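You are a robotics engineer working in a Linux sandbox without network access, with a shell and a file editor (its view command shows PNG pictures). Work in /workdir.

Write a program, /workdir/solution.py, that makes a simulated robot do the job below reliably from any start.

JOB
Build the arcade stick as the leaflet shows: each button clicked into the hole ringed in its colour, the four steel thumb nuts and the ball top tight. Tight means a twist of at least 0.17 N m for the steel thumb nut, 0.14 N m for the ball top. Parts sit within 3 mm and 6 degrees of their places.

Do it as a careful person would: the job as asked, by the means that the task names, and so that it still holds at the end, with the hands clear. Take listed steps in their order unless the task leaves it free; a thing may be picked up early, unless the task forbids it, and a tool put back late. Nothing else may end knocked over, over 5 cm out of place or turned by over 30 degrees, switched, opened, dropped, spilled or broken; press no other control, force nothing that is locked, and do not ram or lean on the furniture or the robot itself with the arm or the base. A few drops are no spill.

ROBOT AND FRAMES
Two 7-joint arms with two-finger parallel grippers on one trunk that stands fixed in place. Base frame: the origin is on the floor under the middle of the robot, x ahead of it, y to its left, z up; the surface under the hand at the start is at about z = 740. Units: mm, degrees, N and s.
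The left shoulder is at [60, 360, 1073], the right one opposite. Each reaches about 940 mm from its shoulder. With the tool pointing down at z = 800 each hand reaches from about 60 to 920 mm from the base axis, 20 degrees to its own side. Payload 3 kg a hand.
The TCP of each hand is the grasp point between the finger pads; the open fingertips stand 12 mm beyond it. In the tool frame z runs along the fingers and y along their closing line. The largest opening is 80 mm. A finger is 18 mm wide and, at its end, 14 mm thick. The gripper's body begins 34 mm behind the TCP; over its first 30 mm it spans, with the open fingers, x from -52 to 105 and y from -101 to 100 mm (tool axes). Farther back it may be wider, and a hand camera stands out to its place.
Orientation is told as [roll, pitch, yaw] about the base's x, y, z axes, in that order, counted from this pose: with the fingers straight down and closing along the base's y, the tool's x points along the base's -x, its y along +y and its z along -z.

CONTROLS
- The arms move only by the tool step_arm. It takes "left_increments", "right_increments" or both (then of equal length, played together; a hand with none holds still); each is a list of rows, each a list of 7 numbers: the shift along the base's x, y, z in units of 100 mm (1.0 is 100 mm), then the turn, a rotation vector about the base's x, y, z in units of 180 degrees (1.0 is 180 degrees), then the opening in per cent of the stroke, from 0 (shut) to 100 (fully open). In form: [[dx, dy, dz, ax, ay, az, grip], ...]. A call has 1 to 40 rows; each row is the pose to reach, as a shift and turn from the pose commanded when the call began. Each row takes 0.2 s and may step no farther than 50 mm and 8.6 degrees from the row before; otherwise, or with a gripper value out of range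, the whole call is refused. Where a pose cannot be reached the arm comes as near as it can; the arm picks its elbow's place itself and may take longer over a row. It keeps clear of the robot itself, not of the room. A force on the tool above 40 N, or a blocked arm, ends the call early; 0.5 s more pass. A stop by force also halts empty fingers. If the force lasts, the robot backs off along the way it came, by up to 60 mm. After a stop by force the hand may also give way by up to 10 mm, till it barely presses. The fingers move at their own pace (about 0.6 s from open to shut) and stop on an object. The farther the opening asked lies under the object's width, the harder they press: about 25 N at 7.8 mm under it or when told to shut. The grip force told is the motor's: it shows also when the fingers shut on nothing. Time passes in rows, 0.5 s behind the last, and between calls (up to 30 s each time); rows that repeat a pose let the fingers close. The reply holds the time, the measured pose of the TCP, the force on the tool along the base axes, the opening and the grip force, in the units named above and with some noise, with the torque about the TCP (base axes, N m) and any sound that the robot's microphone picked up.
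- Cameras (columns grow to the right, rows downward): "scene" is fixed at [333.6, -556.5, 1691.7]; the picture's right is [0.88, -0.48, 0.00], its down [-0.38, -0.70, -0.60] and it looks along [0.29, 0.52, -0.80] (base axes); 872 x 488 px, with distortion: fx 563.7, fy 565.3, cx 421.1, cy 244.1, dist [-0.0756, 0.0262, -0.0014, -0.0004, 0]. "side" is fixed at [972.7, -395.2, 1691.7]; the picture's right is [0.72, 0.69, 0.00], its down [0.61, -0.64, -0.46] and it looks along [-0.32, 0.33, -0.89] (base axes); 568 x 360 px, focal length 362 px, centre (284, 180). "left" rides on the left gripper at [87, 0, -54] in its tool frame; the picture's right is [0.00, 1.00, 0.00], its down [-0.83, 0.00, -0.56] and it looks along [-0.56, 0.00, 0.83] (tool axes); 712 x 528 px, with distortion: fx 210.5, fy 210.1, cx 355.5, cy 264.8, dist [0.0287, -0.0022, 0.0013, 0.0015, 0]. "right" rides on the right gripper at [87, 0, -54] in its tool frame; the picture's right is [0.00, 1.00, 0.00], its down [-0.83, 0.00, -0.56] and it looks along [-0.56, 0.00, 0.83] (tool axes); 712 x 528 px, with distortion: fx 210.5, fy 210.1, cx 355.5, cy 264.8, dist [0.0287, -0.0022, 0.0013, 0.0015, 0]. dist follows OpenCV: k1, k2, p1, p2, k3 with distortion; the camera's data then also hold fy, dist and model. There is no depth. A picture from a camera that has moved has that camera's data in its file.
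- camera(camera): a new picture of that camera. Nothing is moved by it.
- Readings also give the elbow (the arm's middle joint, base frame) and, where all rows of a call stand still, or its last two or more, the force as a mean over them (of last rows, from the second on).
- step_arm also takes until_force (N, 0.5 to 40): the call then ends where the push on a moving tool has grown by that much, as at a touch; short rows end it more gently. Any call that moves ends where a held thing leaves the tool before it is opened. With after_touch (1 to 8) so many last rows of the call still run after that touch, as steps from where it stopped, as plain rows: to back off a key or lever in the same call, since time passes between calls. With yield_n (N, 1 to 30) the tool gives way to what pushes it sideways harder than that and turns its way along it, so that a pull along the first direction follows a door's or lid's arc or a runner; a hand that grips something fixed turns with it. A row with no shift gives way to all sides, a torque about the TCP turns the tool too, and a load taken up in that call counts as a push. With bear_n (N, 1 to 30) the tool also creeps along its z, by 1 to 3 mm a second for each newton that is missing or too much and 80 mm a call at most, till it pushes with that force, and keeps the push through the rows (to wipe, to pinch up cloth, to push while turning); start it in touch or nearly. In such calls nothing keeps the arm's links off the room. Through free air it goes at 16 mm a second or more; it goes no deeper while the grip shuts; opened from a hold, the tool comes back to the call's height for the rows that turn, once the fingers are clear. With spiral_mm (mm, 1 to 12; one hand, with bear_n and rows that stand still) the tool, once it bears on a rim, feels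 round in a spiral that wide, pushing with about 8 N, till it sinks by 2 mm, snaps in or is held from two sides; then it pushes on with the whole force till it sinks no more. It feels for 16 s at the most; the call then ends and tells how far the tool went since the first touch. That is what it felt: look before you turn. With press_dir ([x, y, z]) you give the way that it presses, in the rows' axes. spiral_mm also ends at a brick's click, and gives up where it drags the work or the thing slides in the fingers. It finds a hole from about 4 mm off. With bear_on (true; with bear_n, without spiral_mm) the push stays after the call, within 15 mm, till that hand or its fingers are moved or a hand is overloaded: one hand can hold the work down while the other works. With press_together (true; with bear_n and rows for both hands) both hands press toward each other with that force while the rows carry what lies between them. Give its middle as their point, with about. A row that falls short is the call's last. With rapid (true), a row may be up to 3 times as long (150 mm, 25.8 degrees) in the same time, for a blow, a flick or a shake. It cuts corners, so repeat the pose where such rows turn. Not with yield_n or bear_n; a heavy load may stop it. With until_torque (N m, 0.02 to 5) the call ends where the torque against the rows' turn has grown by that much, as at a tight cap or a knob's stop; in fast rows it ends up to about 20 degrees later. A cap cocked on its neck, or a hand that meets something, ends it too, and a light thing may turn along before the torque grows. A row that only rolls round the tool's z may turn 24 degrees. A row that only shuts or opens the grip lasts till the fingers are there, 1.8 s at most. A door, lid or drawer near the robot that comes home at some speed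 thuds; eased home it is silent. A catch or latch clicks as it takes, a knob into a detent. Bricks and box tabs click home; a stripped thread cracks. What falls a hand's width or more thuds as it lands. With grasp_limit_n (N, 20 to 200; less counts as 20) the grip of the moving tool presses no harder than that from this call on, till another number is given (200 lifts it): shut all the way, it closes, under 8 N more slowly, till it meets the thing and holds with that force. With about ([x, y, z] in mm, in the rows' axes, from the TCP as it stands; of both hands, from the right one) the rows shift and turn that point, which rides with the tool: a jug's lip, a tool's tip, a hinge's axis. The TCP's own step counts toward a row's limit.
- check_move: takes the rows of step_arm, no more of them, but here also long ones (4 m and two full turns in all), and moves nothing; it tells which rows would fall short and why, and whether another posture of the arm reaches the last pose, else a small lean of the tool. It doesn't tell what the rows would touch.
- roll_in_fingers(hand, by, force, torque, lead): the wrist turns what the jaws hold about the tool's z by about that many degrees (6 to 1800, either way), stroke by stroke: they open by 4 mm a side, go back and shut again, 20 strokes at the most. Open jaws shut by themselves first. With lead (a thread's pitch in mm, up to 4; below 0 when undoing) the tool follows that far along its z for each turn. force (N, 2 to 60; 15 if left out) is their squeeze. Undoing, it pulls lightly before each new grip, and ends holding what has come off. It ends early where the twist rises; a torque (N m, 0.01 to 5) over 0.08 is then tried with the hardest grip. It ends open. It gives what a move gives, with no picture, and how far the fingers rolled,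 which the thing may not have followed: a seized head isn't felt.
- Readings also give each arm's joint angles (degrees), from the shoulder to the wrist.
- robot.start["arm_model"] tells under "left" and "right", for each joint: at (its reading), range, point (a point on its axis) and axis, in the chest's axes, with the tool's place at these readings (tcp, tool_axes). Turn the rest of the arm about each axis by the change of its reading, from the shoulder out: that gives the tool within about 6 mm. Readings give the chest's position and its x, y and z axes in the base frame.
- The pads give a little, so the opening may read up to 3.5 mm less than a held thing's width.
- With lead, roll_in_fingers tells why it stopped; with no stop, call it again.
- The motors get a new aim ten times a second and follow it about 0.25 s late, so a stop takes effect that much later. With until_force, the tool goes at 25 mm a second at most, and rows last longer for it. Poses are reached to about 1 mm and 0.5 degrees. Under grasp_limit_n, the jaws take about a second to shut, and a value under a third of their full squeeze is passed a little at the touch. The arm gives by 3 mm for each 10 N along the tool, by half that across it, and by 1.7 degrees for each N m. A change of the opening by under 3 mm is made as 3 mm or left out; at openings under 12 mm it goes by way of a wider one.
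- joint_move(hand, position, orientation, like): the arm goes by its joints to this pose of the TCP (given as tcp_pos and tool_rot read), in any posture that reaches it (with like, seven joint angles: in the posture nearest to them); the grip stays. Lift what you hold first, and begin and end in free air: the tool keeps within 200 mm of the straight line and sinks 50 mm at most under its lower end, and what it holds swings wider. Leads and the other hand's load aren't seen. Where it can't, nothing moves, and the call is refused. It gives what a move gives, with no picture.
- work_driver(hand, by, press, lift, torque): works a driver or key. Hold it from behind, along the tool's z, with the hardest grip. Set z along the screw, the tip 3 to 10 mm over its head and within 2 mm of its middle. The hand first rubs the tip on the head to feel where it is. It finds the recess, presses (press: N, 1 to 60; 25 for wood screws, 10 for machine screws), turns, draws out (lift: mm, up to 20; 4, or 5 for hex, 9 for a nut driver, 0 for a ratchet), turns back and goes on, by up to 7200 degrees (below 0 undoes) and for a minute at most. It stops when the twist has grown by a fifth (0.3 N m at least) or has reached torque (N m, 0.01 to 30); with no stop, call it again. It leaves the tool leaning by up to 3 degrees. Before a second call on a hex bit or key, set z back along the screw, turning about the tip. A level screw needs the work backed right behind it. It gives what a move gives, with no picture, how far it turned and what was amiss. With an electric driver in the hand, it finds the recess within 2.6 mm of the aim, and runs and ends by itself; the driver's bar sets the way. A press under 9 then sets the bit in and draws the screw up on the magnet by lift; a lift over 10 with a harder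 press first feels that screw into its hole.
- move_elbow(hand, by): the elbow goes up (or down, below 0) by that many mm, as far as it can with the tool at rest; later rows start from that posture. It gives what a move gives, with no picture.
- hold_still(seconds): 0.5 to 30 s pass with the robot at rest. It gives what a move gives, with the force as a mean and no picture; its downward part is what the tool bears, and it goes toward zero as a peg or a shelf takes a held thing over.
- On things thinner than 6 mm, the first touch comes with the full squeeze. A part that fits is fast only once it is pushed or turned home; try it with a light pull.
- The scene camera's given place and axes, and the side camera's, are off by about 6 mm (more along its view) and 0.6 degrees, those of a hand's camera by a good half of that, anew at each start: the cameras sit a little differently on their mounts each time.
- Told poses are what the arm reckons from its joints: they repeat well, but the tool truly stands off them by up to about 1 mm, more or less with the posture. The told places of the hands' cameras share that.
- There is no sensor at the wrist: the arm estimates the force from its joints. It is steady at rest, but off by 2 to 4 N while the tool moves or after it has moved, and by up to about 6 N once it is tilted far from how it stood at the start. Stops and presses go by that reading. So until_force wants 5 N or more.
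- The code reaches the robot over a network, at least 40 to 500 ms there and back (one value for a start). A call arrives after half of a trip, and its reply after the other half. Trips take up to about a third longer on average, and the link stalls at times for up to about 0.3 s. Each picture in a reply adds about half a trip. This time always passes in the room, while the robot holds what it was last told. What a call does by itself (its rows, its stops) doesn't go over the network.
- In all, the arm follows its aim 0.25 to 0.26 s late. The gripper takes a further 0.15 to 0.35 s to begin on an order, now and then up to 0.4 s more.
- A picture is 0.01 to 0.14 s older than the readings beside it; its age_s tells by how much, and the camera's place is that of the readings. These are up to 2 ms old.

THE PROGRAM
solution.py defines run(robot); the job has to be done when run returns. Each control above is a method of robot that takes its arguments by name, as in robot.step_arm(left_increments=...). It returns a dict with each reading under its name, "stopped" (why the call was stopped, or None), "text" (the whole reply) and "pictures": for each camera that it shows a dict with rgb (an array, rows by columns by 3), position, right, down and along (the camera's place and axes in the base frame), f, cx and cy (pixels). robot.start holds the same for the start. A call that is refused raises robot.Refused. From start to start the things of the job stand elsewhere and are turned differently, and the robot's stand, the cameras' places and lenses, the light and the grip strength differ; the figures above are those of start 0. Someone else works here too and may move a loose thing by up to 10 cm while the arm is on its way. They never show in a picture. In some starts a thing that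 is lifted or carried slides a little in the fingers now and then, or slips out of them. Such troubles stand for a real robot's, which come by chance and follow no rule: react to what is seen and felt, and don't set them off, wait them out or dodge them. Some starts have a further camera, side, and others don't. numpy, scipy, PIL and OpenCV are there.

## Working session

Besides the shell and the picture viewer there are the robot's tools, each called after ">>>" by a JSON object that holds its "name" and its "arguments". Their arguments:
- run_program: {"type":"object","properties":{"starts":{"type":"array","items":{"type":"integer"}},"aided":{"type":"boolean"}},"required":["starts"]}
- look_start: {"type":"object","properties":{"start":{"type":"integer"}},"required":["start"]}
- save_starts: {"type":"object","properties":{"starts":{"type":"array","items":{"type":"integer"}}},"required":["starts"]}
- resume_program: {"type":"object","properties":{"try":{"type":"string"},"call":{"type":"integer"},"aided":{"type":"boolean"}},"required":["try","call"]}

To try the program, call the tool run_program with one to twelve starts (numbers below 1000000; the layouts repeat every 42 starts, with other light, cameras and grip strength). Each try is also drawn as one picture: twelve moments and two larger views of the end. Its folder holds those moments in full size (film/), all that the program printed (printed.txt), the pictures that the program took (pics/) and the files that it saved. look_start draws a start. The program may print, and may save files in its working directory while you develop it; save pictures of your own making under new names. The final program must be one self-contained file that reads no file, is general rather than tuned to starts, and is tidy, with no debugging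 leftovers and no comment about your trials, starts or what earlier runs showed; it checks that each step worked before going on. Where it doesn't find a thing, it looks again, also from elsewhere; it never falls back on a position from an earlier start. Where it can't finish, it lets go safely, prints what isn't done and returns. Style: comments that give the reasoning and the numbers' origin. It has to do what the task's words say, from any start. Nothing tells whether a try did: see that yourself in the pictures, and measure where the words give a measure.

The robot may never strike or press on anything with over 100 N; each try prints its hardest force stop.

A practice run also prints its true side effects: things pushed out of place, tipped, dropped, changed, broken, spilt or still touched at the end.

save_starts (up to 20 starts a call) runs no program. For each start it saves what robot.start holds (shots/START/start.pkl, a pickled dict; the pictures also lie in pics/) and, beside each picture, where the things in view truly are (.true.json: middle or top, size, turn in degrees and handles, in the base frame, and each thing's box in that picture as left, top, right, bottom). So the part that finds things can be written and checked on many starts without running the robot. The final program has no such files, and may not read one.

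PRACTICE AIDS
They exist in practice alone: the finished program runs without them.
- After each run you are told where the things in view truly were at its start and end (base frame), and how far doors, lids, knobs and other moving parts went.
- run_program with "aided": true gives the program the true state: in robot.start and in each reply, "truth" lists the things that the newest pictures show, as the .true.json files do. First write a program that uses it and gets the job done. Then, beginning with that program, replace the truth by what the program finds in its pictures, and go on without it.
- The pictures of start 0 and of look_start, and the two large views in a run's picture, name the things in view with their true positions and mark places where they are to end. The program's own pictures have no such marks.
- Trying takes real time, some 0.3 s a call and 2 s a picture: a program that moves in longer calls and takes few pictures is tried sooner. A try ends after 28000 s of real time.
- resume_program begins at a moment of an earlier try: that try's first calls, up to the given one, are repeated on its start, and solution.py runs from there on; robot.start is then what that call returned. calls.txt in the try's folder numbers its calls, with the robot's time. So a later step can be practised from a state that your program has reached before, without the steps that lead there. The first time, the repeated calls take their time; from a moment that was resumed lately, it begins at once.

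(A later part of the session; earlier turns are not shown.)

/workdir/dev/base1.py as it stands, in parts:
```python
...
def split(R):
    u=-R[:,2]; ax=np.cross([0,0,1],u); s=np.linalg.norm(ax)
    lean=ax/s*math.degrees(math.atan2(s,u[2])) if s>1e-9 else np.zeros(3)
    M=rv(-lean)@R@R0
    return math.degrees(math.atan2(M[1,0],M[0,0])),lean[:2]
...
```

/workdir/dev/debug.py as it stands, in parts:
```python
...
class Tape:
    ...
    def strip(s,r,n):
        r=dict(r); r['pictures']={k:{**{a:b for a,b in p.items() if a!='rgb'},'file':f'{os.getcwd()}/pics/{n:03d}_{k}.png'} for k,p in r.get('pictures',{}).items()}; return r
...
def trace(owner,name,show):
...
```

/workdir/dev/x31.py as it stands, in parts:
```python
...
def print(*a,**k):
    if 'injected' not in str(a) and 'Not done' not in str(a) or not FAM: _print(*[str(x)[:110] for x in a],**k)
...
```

View /workdir/pics/m.png

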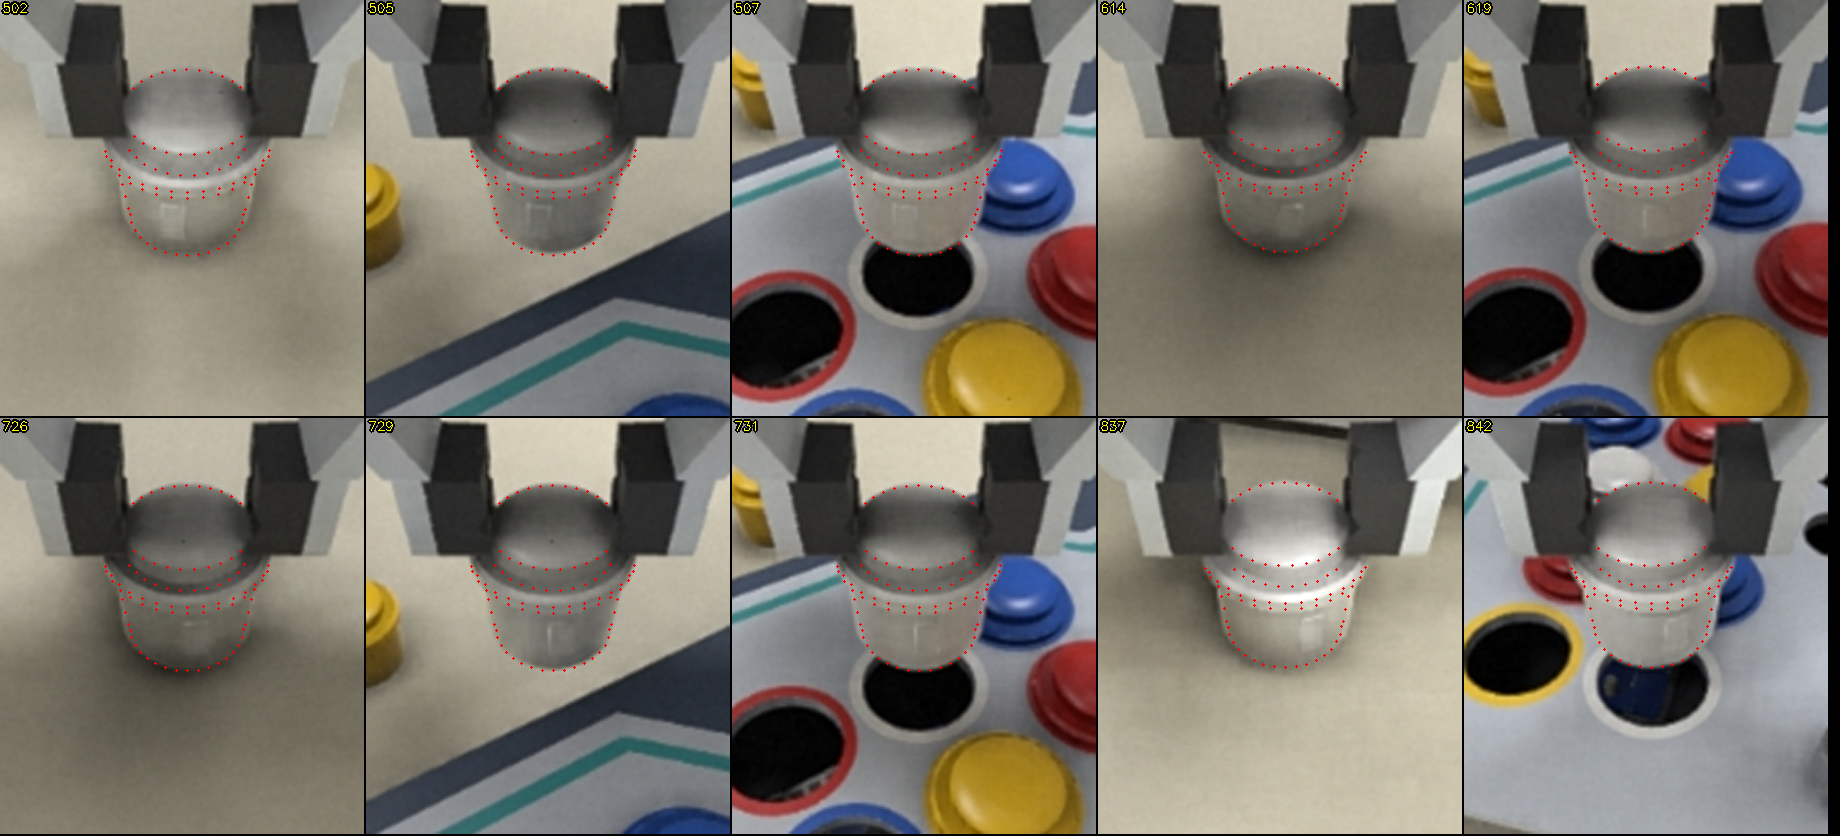

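```bash
cd /workdir/dev; python3 - <<'EOF'
import glob,re,numpy as np,collections
N=collections.Counter()
for run in sorted(glob.glob('../runs/0[78][1235]_*')):
    cur=[]; name=None; held=None
    try: lines=open(run+'/trace.txt').readlines()
    except: continue
    for l in lines:
        w=l.split()
        if len(w)<4: continue
        if w[2]=='best_grasp': name=l.split('best_grasp')[1].split('mounting')[0].strip()
        if w[2]=='check_held': cur=[]; held=re.findall(r'-?[\d.]+',l.split('check_held')[1])[:3]
        if w[2]=='touch':
            x=[float(v) for v in re.findall(r'-?\d+\.?\d*',l.split('touch')[1])]; cur.append(x)
        if w[2]=='lower':
            N[name]+=1
            if len(cur)>1:
                a,b=np.array(cur[0]),np.array(cur[-1]); t=np.radians(a[4]); d=b[1:3]-a[1:3]
                tx=-(d[0]*np.cos(t)+d[1]*np.sin(t)); ty=-d[0]*np.sin(t)+d[1]*np.cos(t)
                print(run[-10:],name,w[3],len(cur),f'tool d {tx:+.1f} {ty:+.1f} heldx {held[0]} z {held[2]} lefts',[c[0] for c in cur[:4]])
print(N)
EOF
```

```text
5_start105 white button ok 5 tool d -0.0 -0.4 heldx 0.12 z 37.44 lefts [17.9, 19.2, 23.0, 16.2]
5_start105 white button ok 7 tool d +0.4 -0.1 heldx 1.21 z 36.94 lefts [22.2, 21.6, 23.2, 24.6]
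5_start105 washer ok 3 tool d +1.5 +1.1 heldx 0.61 z 8.52 lefts [24.7, 24.8, 0.7]
5_start106 sleeve ok 2 tool d +1.1 -0.7 heldx 0.1 z 31.76 lefts [40.7, 4.7]
5_start106 washer ok 4 tool d +1.5 +1.4 heldx -1.27 z 8.24 lefts [24.8, 24.9, 24.8, 0.3]
5_start107 washer ok 4 tool d +0.7 +1.2 heldx -0.5 z 10.2 lefts [23.8, 24.0, 24.0, 0.2]
5_start109 washer ok 2 tool d +1.2 +0.6 heldx 0.63 z 10.11 lefts [25.0, -0.6]
5_start111 lever ok 4 tool d -0.4 +0.2 heldx -0.15 z 62.58 lefts [9.8, 10.2, 9.9, 3.7]
5_start112 white button ok 2 tool d +0.5 +0.9 heldx 1.11 z 37.34 lefts [22.6, 4.8]
5_start112 blue button ok 2 tool d +0.2 -0.4 heldx 0.3 z 37.58 lefts [21.1, 4.0]
5_start112 black button ok 2 tool d +0.8 +0.3 heldx 0.53 z 37.38 lefts [22.1, 4.7]
1_start113 lever ok 2 tool d +0.4 +1.0 heldx 0.37 z 61.59 lefts [12.5, 6.0]
1_start113 black button ok 3 tool d +0.6 -0.1 heldx 0.38 z 37.94 lefts [11.3, 11.6, 4.1]
1_start113 washer ok 3 tool d +0.9 +0.4 heldx -0.43 z 9.92 lefts [23.7, 24.5, 0.1]
1_start114 board ok 4 tool d -0.8 -1.0 heldx 13.79 z 14.7 lefts [10.7, 10.7, 10.7, 3.8]
1_start115 white button TROUBLE 17 tool d +0.2 -1.3 heldx 0.11 z 37.27 lefts [33.1, 33.1, 33.3, 33.3]
1_start115 white button TROUBLE 17 tool d +0.6 -0.7 heldx 1.39 z 37.28 lefts [33.2, 33.2, 33.2, 33.3]
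1_start115 white button TROUBLE 17 tool d +0.9 -0.5 heldx 0.62 z 37.53 lefts [33.1, 32.8, 33.0, 33.0]
1_start116 sleeve ok 2 tool d +1.2 -0.4 heldx -0.11 z 32.47 lefts [40.2, 4.4]
1_start118 white button ok 2 tool d +0.4 -0.0 heldx 0.25 z 36.88 lefts [21.7, 4.6]
1_start118 sleeve ok 5 tool d -1.4 +0.2 heldx -0.56 z 32.1 lefts [40.4, 40.4, 40.2, 40.5]
1_start119 blue button ok 3 tool d +0.3 -0.1 heldx -0.35 z 38.08 lefts [20.7, 14.4, 3.9]
1_start119 black button ok 2 tool d +0.7 -0.2 heldx 0.31 z 38.03 lefts [20.2, 4.1]
1_start119 washer TROUBLE 17 tool d +1.8 -0.9 heldx -0.04 z 9.55 lefts [24.4, 24.1, 23.3, 20.7]
1_start120 sleeve ok 4 tool d -0.4 +0.1 heldx 1.4 z 32.2 lefts [39.8, 39.8, 39.6, 3.9]
1_start120 washer ok 4 tool d -0.4 +0.9 heldx -1.26 z 9.29 lefts [24.6, 24.4, 24.2, 1.3]
_start1023 white button ok 5 tool d -0.1 +0.6 heldx 1.05 z 37.29 lefts [16.1, 13.8, 14.5, 10.0]
_start1023 washer ok 4 tool d -0.3 +1.3 heldx -0.2 z 8.96 lefts [25.0, 25.1, 24.9, 0.5]
_start1024 washer TROUBLE 17 tool d +0.4 -0.8 heldx -0.68 z 10.63 lefts [24.7, 24.4, 24.2, 20.5]
_start1024 washer ok 4 tool d -0.3 +0.4 heldx 0.22 z 12.6 lefts [25.3, 25.0, 24.5, -0.0]
_start1025 white button ok 3 tool d +0.5 -0.2 heldx 0.6 z 37.87 lefts [20.6, 21.3, 3.9]
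_start1025 black button ok 3 tool d -0.1 +0.3 heldx 0.16 z 38.05 lefts [20.4, 21.5, 3.9]
_start1025 washer ok 4 tool d +0.1 +0.8 heldx -0.57 z 8.81 lefts [24.5, 24.6, 24.5, -0.4]
3_start122 white button ok 2 tool d +0.9 +0.0 heldx 0.86 z 37.62 lefts [21.0, 4.0]
3_start122 sleeve ok 2 tool d +1.5 -0.7 heldx 0.56 z 31.98 lefts [40.5, 4.6]
3_start123 lever ok 2 tool d +0.9 +0.1 heldx 2.29 z 61.2 lefts [10.7, 3.9]
3_start123 red button ok 2 tool d +0.4 +0.1 heldx 1.44 z 37.43 lefts [10.7, 3.7]
3_start123 yellow button ok 2 tool d +0.2 +0.0 heldx 1.04 z 37.27 lefts [21.3, 4.1]
3_start123 white button TROUBLE 17 tool d +0.7 -0.3 heldx 2.14 z 37.09 lefts [23.9, 23.6, 23.8, 23.7]
3_start123 white button TROUBLE 17 tool d +1.4 -1.4 heldx 1.1 z 37.73 lefts [23.0, 22.9, 23.1, 23.3]
3_start123 white button ok 8 tool d +1.7 +0.2 heldx 1.36 z 37.3 lefts [23.5, 23.5, 23.5, 23.5]
3_start123 blue button ok 2 tool d +0.4 +0.1 heldx 0.99 z 37.64 lefts [20.7, 3.4]
3_start123 yellow button ok 2 tool d +1.5 +0.2 heldx 0.72 z 37.17 lefts [23.5, 4.0]
3_start123 sleeve ok 2 tool d +1.7 +0.0 heldx 0.42 z 31.69 lefts [39.9, 4.2]
3_start123 washer ok 2 tool d +1.1 +1.6 heldx 0.72 z 9.91 lefts [24.1, 0.7]
3_start126 yellow button ok 2 tool d +0.5 +0.4 heldx 0.47 z 38.12 lefts [21.1, 3.6]
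3_start126 white button ok 3 tool d +0.4 +0.3 heldx 0.45 z 37.87 lefts [21.3, 21.4, 4.0]
3_start126 black button ok 4 tool d +0.4 -0.0 heldx -0. z 38.21 lefts [11.7, 12.2, 9.3, 7.5]
3_start128 washer ok 4 tool d +0.4 +0.4 heldx -1.16 z 9.55 lefts [24.6, 24.5, 24.0, -0.2]
Counter({'white button': 54, 'red button': 49, 'blue button': 49, 'yellow button': 49, 'black button': 46, 'board': 28, 'lever': 28, 'panel': 28, 'washer': 24, 'sleeve': 22})
```

```bash
cd /workdir/dev; wc -l src/*; cat src/e_arm.py
```

```text
   233 src/a_geometry.py
   166 src/b_models.py
   193 src/c_vision.py
   410 src/d_find.py
   220 src/e_arm.py
   225 src/f_plan.py
   417 src/g_bench.py
   303 src/h_job.py
  2167 total


# ---------------------------------------------------------------- the arms

class Trouble(Exception):
    """Something did not work out; the text says what was seen or felt."""


class Impasse(Trouble):
    """Another try would not help."""


DOWN = np.diag([-1.0, 1.0, -1.0, 1.0])      # the tool's axes when it points down with yaw 0
REACH = 714.0       # from the shoulder to the wrist, 2 mm short of a stretched arm
LOST = "the held thing left the tool"
YAW_PLAY = 152.0    # the last joint turns 164 degrees either way from its middle


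def tool_pose(aim):
    """An aim is x, y, z, the lean about the base's x and y, and a yaw that counts whole turns."""
    return shift(*aim[:3]) @ turn(aim[3], aim[4], 0) @ turn(0, 0, aim[5]) @ DOWN


def raised(pose, height):
    return shift(0, 0, height) @ pose


def at_height(pose, z):
    return raised(pose, z - pose[2, 3])


def is_steep(tool):
    return tilt_of(tool @ DOWN) > 25


def straightened(tool):
    return upright(*tool[:3, 3], yaw_of(tool @ DOWN)) @ DOWN


class Arm:
    def __init__(self, robot, name):
        self.robot, self.name, self.reply = robot, name, robot.start
        self.side = 1 if name == "left" else -1
        self.shoulder = np.array(robot.start["chest position"]) + [60, 360 * self.side, 0]
        self.aim, self.opening = self.aim_for(self.told()), float(self.read("grip_width"))
        self.mount = self.told_mount = inverse(self.told()) @ camera_pose(robot.start["pictures"][name])
        self.table_tint = None
        self.held = None        # the part in the fingers, with its pose in the tool's frame
        self.held_width = 0.0
        self.heard = ""         # the sounds since this was last cleared

    def read(self, key):
        return np.array(self.reply[f"{self.name}_{key}"], float)

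    def told(self):
        pose = shift(*self.read("tcp_pos"))
        pose[:3, :3] = Rotation.from_euler("xyz", self.read("tool_rot"), degrees=True).as_matrix()
        return pose @ DOWN

    @property
    def pose(self):
        return tool_pose(self.aim)

    def to_shoulder(self, pose):
        """From the wrist, across the tool and back along it. The wrist lies 207 behind the TCP and 88 off its axis."""
        x, y, z = (self.shoulder - pose[:3, 3]) @ pose[:3, :3]
        return math.hypot(x, y) - 88, -z - 207

    def stretch(self, pose):
        return math.hypot(*self.to_shoulder(pose))

    def bend(self, pose):
        """The sixth joint's reading with the elbow up, from the triangle of upper arm (326) and forearm (393)."""
        (across, back), far = self.to_shoulder(pose), min(max(self.stretch(pose), 70), REACH)
        return 78 - math.degrees(math.acos((393 ** 2 + far ** 2 - 326 ** 2) / (2 * 393 * far)) + math.atan2(back, across))

    def twist(self, pose):
        """About how far the last joint is from the middle of its range. The forearm is taken to
        come from the shoulder's side, and to slope down the more the elbow is bent."""
        x, y, _ = (self.shoulder + UP * 2 * max(0, REACH - self.stretch(pose)) - pose[:3, 3]) @ pose[:3, :3]
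        return wrap(math.degrees(math.atan2(y, x)) + 45 * self.side)

    def aim_for(self, pose):
        level, (x, y, _) = pose @ DOWN, pose[:3, 3] - self.shoulder
        lean = unit(np.array([-level[1, 2], level[0, 2]])) * tilt_of(level)
        wound = math.degrees(math.atan2(y, x)) - 45 * self.side + self.twist(pose)
        return np.array([*pose[:3, 3], *lean, wound + wrap(yaw_of(level) - wound)])

    def overreach(self, pose):
        """Below 0 where the arm should get there, and stays clear of where the other one is parked.
        A tool that leans outward straightens the wrist, which then runs into its ends."""
        return max(self.stretch(pose) - REACH, abs(self.twist(pose)) - YAW_PLAY - 8, -250 - pose[1, 3] * self.side,
                   min(tilt_of(pose @ DOWN) - 3, 10 - self.bend(pose)))

    def can_follow(self, poses):
        """Asks the robot, which knows its joints' ends, whether a whole way is in reach."""
        aims = self.rows_to(poses, 40)
        steps = self.steps([(aim, self.opening) for aim in aims[::-1][::1 + len(aims) // 40][::-1]])
        try:
            return "every row is in reach" in self.robot.check_move(**steps)["text"]
        except self.robot.Refused:      # more turning than it will check
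            return False

    def drawn_in(self, pose, reach):
        """The pose, moved back along x until the arm stretches no farther than this."""
        while self.stretch(pose) > reach and pose[0, 3] > 300:
            pose = shift(-4, 0, 0) @ pose
        return pose

    def steps(self, rows):
        back = inverse(self.pose)
        steps = [[*(aim[:3] - self.aim[:3]) / 100, *rotvec_of(tool_pose(aim) @ back) / 180, opening / 0.8]
                 for aim, opening in rows]
        return {self.name + "_increments": np.array(steps).tolist()}

    def order(self, control, **arguments):
        try:
            self.reply = getattr(self.robot, control)(**arguments)
        except self.robot.Refused as refusal:
            raise Trouble(f"the robot refused: {refusal}") from refusal
        self.heard += f" {self.reply.get('heard', '')}"

    def play(self, rows, **guards):
        """Plays (aim, opening) rows. Gives why they were cut short, or None."""
        for first in range(0, len(rows), 40):
            batch = rows[first:first + 40]
            self.order("step_arm", **self.steps(batch), **guards)
            self.aim, self.opening = batch[-1]
            why = self.reply["stopped"] or ("out of reach" if "out of reach" in self.reply["text"] else "")
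            if why:
                self.aim = self.aim_for(self.told())
            if self.held and (LOST in why or self.read("grip_width") < self.held_width / 2):
                name, self.held = self.held.kind.name, None
                raise Trouble(f"the {name} has slipped out of the fingers")
            if why:
                return why
        return None

    def rows_to(self, poses, pace, start=None):
        """Rows of at most pace mm and 8.4 degrees."""
        rows, start = [], self.aim if start is None else start
        for end in map(self.aim_for, poses):
            way = end - start
            count = math.ceil(max(np.linalg.norm(way[:3]) / pace, (np.linalg.norm(way[3:5]) + abs(way[5])) / 8.4))
            rows += [start + way * (k + 1) / count for k in range(count)]
            start = end
        return rows or [start]

    def glide(self, poses, pace, opening=None, rest=0, **guards):
        """Goes by these poses, and stands still for rest rows. Gives why it was cut short, or None."""
        aims = self.rows_to(poses, pace)
        return self.play([(aim, self.opening if opening is None else opening) for aim in aims + aims[-1:] * rest], **guards)

    def move(self, *poses, opening=None, pace=40.0, rest=0):
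        """Goes through free air, where nothing should stop it."""
        why = self.glide(poses, pace, opening, rest)
        if why and LOST in why and len(poses) == 1:     # told late, of a part that was let go on purpose
            self.move(*poses, opening=opening, pace=pace, rest=rest)
        elif why:
            raise Trouble(f"the {self.name} arm was stopped on its way: {why}")

    def lift_elbow(self):
        """Near the shoulder the elbow swings aside and stays there, till a joint runs out of range.
        While the upper arm leans back, a small swing is enough to wind it up."""
        _, lean, swing = self.read("joint angles")[:3]
        if (45 if lean > 0 else 15) < abs(swing) < 110:
            self.order("move_elbow", hand=self.name, by=200)

    def is_wound_up(self):
        """Passing its upright, the upper arm may go half round between the first and the third joint."""
        return max(np.abs(self.read("joint angles")[[0, 2]])) > 100

    def unwind(self):
        """Takes the posture nearest to the first one; the hand swings wide, so it needs free air."""
        self.order("joint_move", hand=self.name, position=self.read("tcp_pos").tolist(),
                   orientation=self.read("tool_rot").tolist(), like=list(self.robot.start[f"{self.name}_joint angles"]))
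        self.aim = self.aim_for(self.told())

    def settle(self, pose):
        """Goes to a pose and makes up for the last tenths of a millimetre, which friction leaves."""
        self.move(pose, pace=10, rest=1)
        if gap(self.told(), pose) > 0.25:
            self.aim[:2] = self.told()[:2, 3]
            self.move(pose, rest=1)

    def touch(self, pose, force=6.0, pace=1.0):
        """Goes toward a pose till it meets something. Gives how much of the way is left.

        The joints' friction alone sometimes stops it, so a stop counts only when it comes again.
        """
        before = math.inf
        while True:
            why = self.glide([pose], pace, until_force=force)
            left = float((pose[:3, 3] - self.told()[:3, 3]) @ pose[:3, 2])
            if not why or left < 1 or left > before - 0.7:
                return left
            before = left

    def rise(self, z):
        """Goes straight up by feel. Gives False where something holds it back."""
        top = self.drawn_in(at_height(self.pose, z), REACH)
        return z <= self.aim[2] or "force" not in (self.glide([top], 5, until_force=15) or "")

    def grip(self, opening, **limit):
        """Moves the fingers alone, and gives the opening that they come to."""
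        self.play([(self.aim, opening)] * 4, **limit)
        return float(self.read("grip_width"))

    def feels_twist(self, twist):
        """Has the robot turn what is between the fingers. Gives whether that took this twist."""
        self.order("roll_in_fingers", hand=self.name, by=60, torque=twist, lead=PITCH, force=25)
        self.aim, self.opening = self.aim_for(self.told()), float(self.read("grip_width"))
        return "the twist at the wrist rose" in (self.reply["stopped"] or "")

    def look(self):
        picture = self.robot.camera(camera=self.name)["pictures"][self.name]
        tool = camera_pose(picture) @ inverse(self.told_mount)
        view = View(picture, tool, self.mount, float(self.read("grip_width")), self.table_tint)
        self.table_tint = view.table_tint
        return view
```

```bash
cd /workdir/dev; cat src/h_job.py
```

```text
# ---------------------------------------------------------------- the job

PANEL_Z = RIM_Z + PANEL_TOP
LEVER_Z = 6.0
TIP_Z = LEVER_Z + SHAFT_TOP
HOVER = 20.0        # from this high a held part doesn't hide its place from the camera
STROKE = 13 * 23    # degrees, in rows of 23: what the wrist can turn with some range to spare

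# Where to try next when a part lands on an edge: the middle, then two rings round it.
FEELING = [(0.0, 0.0)] + [(radius * math.cos(angle), radius * math.sin(angle)) for radius, count in ((0.8, 6), (1.6, 10))
                          for angle in np.arange(count) * 2 * math.pi / count]


@dataclasses.dataclass(eq=False)
class Seat:
    """A part's place, in the case's frame."""
    kind: Kind
    place: tuple
    entry: float            # height over the seat at which the part may first touch something
    halt: float = 0.0       # height at which lowering ends: on a thread or on catches, or to let the part fall
    yaws: tuple = ANY_YAW   # the turns that are as good
    twist: float = 0.0      # what it is screwed down with
    squeeze: float = 200.0  # the grip's limit for that, at which the fingers slip before the thread suffers


class Job(Bench):
    def __init__(self, robot):
        super().__init__(robot)
        self.rings = {}
        self.doubts = []        # what was done, but could not be checked

    def locate(self, view, arm):
        """Fits the case, or the panel once that covers it, and moves all that is built with it."""
        base = next((part for part in self.built if part.kind is PANEL), self.built[0])
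        screens = [part for part in self.built if part.kind not in (CASE, PANEL)]
        if arm.held:
            screens.append(Part(arm.held.kind, view.tool @ arm.held.pose))
        pose = slide(base.shape, base.pose, [view], 6, screens)
        pose, found = fit(base.shape, pose, [view], (2, 2, 1, 0, 0, 1), 4, screens)
        if found < 0.5:
            raise Trouble(f"the {base.kind.name} is not where it was")
        moved = upright(*pose[:3, 3], yaw_of(pose)) @ inverse(base.pose)
        for part in self.built:
            part.pose = moved @ part.pose

    def seat_pose(self, seat, yaw):
        pose = self.built[0].pose @ upright(*seat.place, yaw)
        if seat.place[:2] == LEVER_HOLE and seat.kind is not LEVER:
            pose[:2, 3] = self.known(LEVER).pose[:2, 3]
        return pose

    def locate_shaft(self, view, arm):
        """The lever has some play in the case, so its shaft is sighted by itself."""
        lever = self.known(LEVER)
        screens = [part for part in self.built if part.kind not in (CASE, LEVER)]
        screens.append(Part(arm.held.kind, view.tool @ arm.held.pose))
        lever.pose, _ = fit(lever.shape, lever.pose, [view], (1.5, 1.5, 0, 0, 0, 0), 3, screens)

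    def mount(self, seat):
        """Fetches a part, sets it in at its seat and checks that it is there."""
        fall = seat.halt if seat.kind is WASHER else 0
        grasp = self.fetch(seat.kind, [raised(self.seat_pose(seat, yaw), fall) for yaw in seat.yaws])
        arm, yaw = grasp.arm, yaw_of(inverse(self.built[0].pose) @ grasp.target)
        if seat.kind is PANEL and not self.known(PANEL_REST):
            self.fixtures.append(Part(PANEL_REST, grasp.part.pose))
        if seat.twist:      # begin with the wrist wound back as far as it goes
            yaw += YAW_PLAY - 2 - arm.twist(grasp.target @ grasp.hold)

        def home():
            return self.seat_pose(seat, yaw) @ inverse(arm.held.pose)

        on_shaft = seat.kind in (SLEEVE, WASHER, BALL)
        if seat.kind is not PANEL:      # the panel hides the case, which was located just before
            view = self.peer(arm, home(), PEER_Z - 15)
            self.check_held(arm, view)
            self.locate(view, arm)
            if on_shaft:
                self.locate_shaft(view, arm)
        self.travel(arm, raised(home(), seat.entry + HOVER))
        view = arm.look()
        self.check_held(arm, view)
        if on_shaft:
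            self.locate_shaft(view, arm)
        arm.heard, clicks = "", seat.kind.name.endswith("button")
        if seat.twist:
            self.screw(arm, seat, home())
        else:
            self.lower(arm, seat, home())
            if clicks:
                self.click(arm, home())
            self.let_go(arm, grasp.opening)
        self.built.append(Part(seat.kind, self.seat_pose(seat, yaw)))
        if not clicks:      # a click is the better proof: a flange hardly stands out from a ring of its own colour
            self.check_seated(arm)

    def check_held(self, arm, view):
        """Measures how far the held part has slid down; a thin plate may also tip between the pads."""
        held, flat = arm.held, arm.held.kind in (PANEL, BOARD, WASHER)
        spread, reach = ((0.3, 0.2, 2, 2, 2, 0.5), 6) if flat else ((0.05, 0.05, 1, 0, 0, 0), 2.5)
        tries = [fit(held.shape, shift(*-slid * view.tool[2, :3]) @ held.pose, [view.from_tool()], spread, reach)
                 for slid in np.arange(0, 9, 1.5)]
        pose, score = max(tries, key=lambda pair: pair[1] - 0.03 * np.linalg.norm((pair[0] - held.pose)[:3, 3]))
        if score < (0.35 if flat else 0.2):     # a small glossy part mirrors what is round it
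            raise Trouble(f"the {held.kind.name} has shifted in the fingers")
        held.pose, held.score = pose, score

    def lower(self, arm, seat, home):
        """Lets the held part down to where it halts, and feels round where it lands on an edge."""
        height, enough = seat.entry + 2, seat.halt + min(5, (seat.entry - seat.halt) / 2)
        end = seat.halt - (0 if seat.kind is WASHER else 4)
        for x, y in FEELING:
            tool = home @ shift(x, y, 0)
            arm.move(at_height(arm.pose, home[2, 3] + height + 2), pace=8)
            arm.settle(raised(tool, height + 2))
            height = end + arm.touch(raised(tool, end), pace=1 if height - end < 16 else 2)
            if height < enough:
                return
        raise Trouble(f"the {seat.kind.name} does not go in")

    def click(self, arm, home):
        """Pushes a button home. Its catches take at about 10 N, so the touch before may have done it."""
        for force in (18, 28):
            arm.glide([at_height(arm.pose, home[2, 3] - 12)], 1.5, until_force=force)
            if "snap" in arm.heard:
                return
        raise Trouble("no click was heard")

    def start_thread(self, arm, seat, home, far):
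        """Sets the held part on its thread under a light push, which is 2.5 mm of the arm's give, and rubs
        it to and fro. The chamfers draw it in from 1.5 mm off; friction eats about as much of a rub."""
        pushed = raised(home, seat.halt - 2.5)
        rubs = [pushed @ shift(*carry(turn(0, 0, angle), [0, far, 0])) for angle in (0, 180, 300, 120, 240, 60)]
        if arm.glide([pushed, *rubs, pushed], 1, rest=2):       # the jolt as it takes may stop the arm
            arm.glide([at_height(arm.pose, pushed[2, 3])], 1)

    def screw(self, arm, seat, home):
        """Turns the part about its own axis, stroke by stroke, till the fingers slip on it."""
        hold, wide = inverse(arm.held.pose), arm.held_width + 10
        strokes = math.ceil((seat.halt / PITCH + 0.5) * 360 / STROKE)

        def swing(end, stroke, opening, pause=None):
            """Rolls to an angle of the stroke, and follows the thread but for its last millimetre, which keeps
            the fingertips off the panel. First it may stand for 3 rows with another opening."""
            begin, depth = (first - arm.aim)[[5, 2]]
            way = np.linspace((begin, depth), (end, min(stroke * STROKE / 360 * PITCH, seat.halt - 1)),
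                              math.ceil(abs(end - begin) / 23.01) + 1)
            aims = [arm.aim_for(raised(start @ turn(0, 0, -angle), -down) @ hold) for angle, down in way]
            arm.play(([(aims[0], pause)] * 3 if pause else [(aims[0], opening)]) + [(aim, opening) for aim in aims[1:]])

        def take_anew(stroke):
            swing(0, stroke, wide, wide)
            if abs(arm.grip(0, grasp_limit_n=seat.squeeze) - arm.held_width) > 2.5:
                raise Trouble(f"the {seat.kind.name} has come off its thread")

        arm.move(raised(home, seat.entry + 4), pace=8)
        arm.settle(raised(home, seat.entry + 1.5))
        for far in (1, 3.8, 5.5):
            self.start_thread(arm, seat, home, far)
            start, first = arm.told() @ arm.held.pose, arm.aim_for(arm.told())
            swing(STROKE, 1, 0)
            if first[2] - arm.told()[2, 3] > 0.15:      # only its thread draws it down; else it would fall when let go
                break
            swing(0, 0, 0)
        else:
            raise Trouble(f"the {seat.kind.name} does not take its thread")
        arm.held = None
        take_anew(1)
        for stroke in range(2, strokes + 1):
            swing(STROKE, stroke, 0)
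            take_anew(stroke)
        for _ in range(3):
            # Fingers that shut while they turn bite harder than sliding ones: a weak grip needs that.
            if seat.kind is NUT and arm.read("finger_force") < 33:
                for blow in range(9):
                    swing((blow % 3 + 1) * STROKE / 3, strokes, 0, wide - 4)
                    if blow % 3 == 2:
                        take_anew(strokes)
            if arm.feels_twist(seat.twist):
                return
            take_anew(strokes)
            swing(STROKE, strokes, 0)
            take_anew(strokes)
        self.doubts.append(f"a {seat.kind.name} is screwed down, but its twist could not be felt")
        arm.grip(wide)

    def shows_seated(self, view, part):
        """Whether a part's edges are seen within 3 mm and 6 degrees of its place."""
        screens = [other for other in self.built if other is not part]
        pose, found = fit(part.shape, part.pose, [view], (2, 2, 0.3, 0, 0, 3 if part.kind.size[1] else 0), 5, screens)
        return found > 0.3 and gap(pose, part.pose) < 3 and abs(yaw_of(inverse(part.pose) @ pose)) < 6

    def check_seated(self, arm):
        """Looks at the part that was just set in. If it isn't seen there, it may have fallen off."""
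        part, tool = self.built[-1], arm.pose
        for height in (10, 35):
            view = self.peer(arm, tool, PEER_Z + height)
            self.locate(view, arm)
            if self.shows_seated(view, part):
                return
        self.built.remove(part)
        self.seek(*part.pose[:2, 3])
        if part.kind not in self.missing():
            raise Trouble(f"the {part.kind.name} has not stayed in its place")
        self.built.append(part)
        self.doubts.append(f"a {part.kind.name} was felt to go in, but is not clearly seen in its place")

    def read_rings(self):
        """Which colour rings which big hole; the kit has two buttons of each."""
        arm, panel = self.at_work, self.known(PANEL)
        view = self.look_from(arm, *carry(panel.pose, [40, 0, 0])[:2] + [60, 0], 130, 0)
        self.locate(view, arm)
        seen = [view.colours_at(carry(panel.pose, circle(x, y, PANEL_TOP, 16.5)[0])) for x, y in BIG_HOLES]
        colours = 2 * list(BUTTONS)
        _, picks = linear_sum_assignment([[-np.mean(ring == colour) for colour in colours] for ring in seen])
        self.rings = {hole: BUTTONS[colours[pick]] for hole, pick in zip(BIG_HOLES, picks)}

    def stand_ball(self):
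        """A ball that has rolled may have its hole anywhere. It is turned between picking and putting down till it
        stands on its flat. While no hole is seen that is somewhere underneath, and any quarter turn brings it out."""
        sighted = False
        for _ in range(8):
            ball = self.stock(BALL)[0]
            if sighted and tilt_of(ball.pose) < 1:
                return
            ball.pose = ball.pose if sighted else rolled(ball, 0, 90)
            grasp = self.best_grasp([ball])
            if grasp is None:
                break
            if not self.pick(grasp):
                sighted = False
                continue
            self.put_down(grasp.arm, grasp.target @ grasp.hold, grasp.opening)
            ball, arm = self.loose[-1], grasp.arm
            views = [self.look_from(arm, *ball.middle[:2], 62, yaw * arm.side, 46) for yaw in (45, -45, -135, -225)]
            sighted &= self.follow(ball, views, 20)     # off its flat it may roll on
            ball = self.stock(BALL)[0]
            pose = find_hole(ball, views)
            if pose is not None:
                ball.pose, sighted = pose, True
        raise Trouble("it can't be stood on its flat")

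    def recover(self):
        """Empties the hand, and finds again what has fallen or was moved."""
        place = self.at_work.told()[:2, 3]
        self.unload(self.at_work)
        self.seek(*place)

    def insist(self, seat):
        """Mounts a part; after a trouble it tidies up and tries again."""
        for attempt in range(6):
            try:
                if attempt:
                    self.recover()
                    if seat.kind is BALL:
                        self.stand_ball()
                return self.mount(seat)
            except Impasse:
                raise
            except (Trouble, ValueError) as trouble:    # a fit to next to no edges has no solution
                print(f"{seat.kind.name}: {trouble}")
        raise Trouble(f"the {seat.kind.name} could not be set in")

    def build(self):
        self.survey()
        self.insist(Seat(BOARD, (45, -5, 14), 6, yaws=(0,)))
        self.insist(Seat(LEVER, (*LEVER_HOLE, LEVER_Z), 10, yaws=(0, 90, 180, 270)))
        self.insist(Seat(PANEL, (0, 0, RIM_Z), STUD_TOP - RIM_Z, yaws=(0,)))
        self.read_rings()
        for stud in STUDS:
            self.insist(Seat(NUT, (*stud, PANEL_Z), STUD_TOP - PANEL_Z, 6.1, twist=0.18))
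        for hole in BIG_HOLES + SMALL_HOLES:
            self.insist(Seat(self.rings.get(hole, SMALL_BUTTON), (*hole, PANEL_Z - 22.6), 22, 2))
        self.insist(Seat(SLEEVE, (*LEVER_HOLE, 43.6), TIP_Z - 43.6))
        self.insist(Seat(WASHER, (*LEVER_HOLE, PANEL_Z), TIP_Z - PANEL_Z, 4))
        self.insist(Seat(BALL, (*LEVER_HOLE, TIP_Z - 8), 8, 6.5, twist=0.16, squeeze=25))

    def withdraw(self):
        """Ends with empty hands, out of the way."""
        for step in (self.unload, self.park) if self.at_work else ():
            try:
                step(self.at_work)
            except Trouble as trouble:
                print(f"While withdrawing: {trouble}")
                if isinstance(trouble, Impasse):
                    return

    def undone(self):
        counts = {kind: kind.count - sum(part.kind is kind for part in self.built) for kind in KINDS if kind not in (CASE, TRAY)}
        return [f"{count} x {kind.name}" for kind, count in counts.items() if count]


def run(robot):
    job = Job(robot)
    try:
        job.build()
    except Exception as trouble:    # whatever it was, the hand still has to let go
        print(f"Stopped: {trouble}.")
    job.withdraw()
    for doubt in job.doubts:
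        print(f"Not sure: {doubt}.")
    print(f"Not done, still to be set in: {', '.join(job.undone())}." if job.undone() else "The arcade stick is built.")
```

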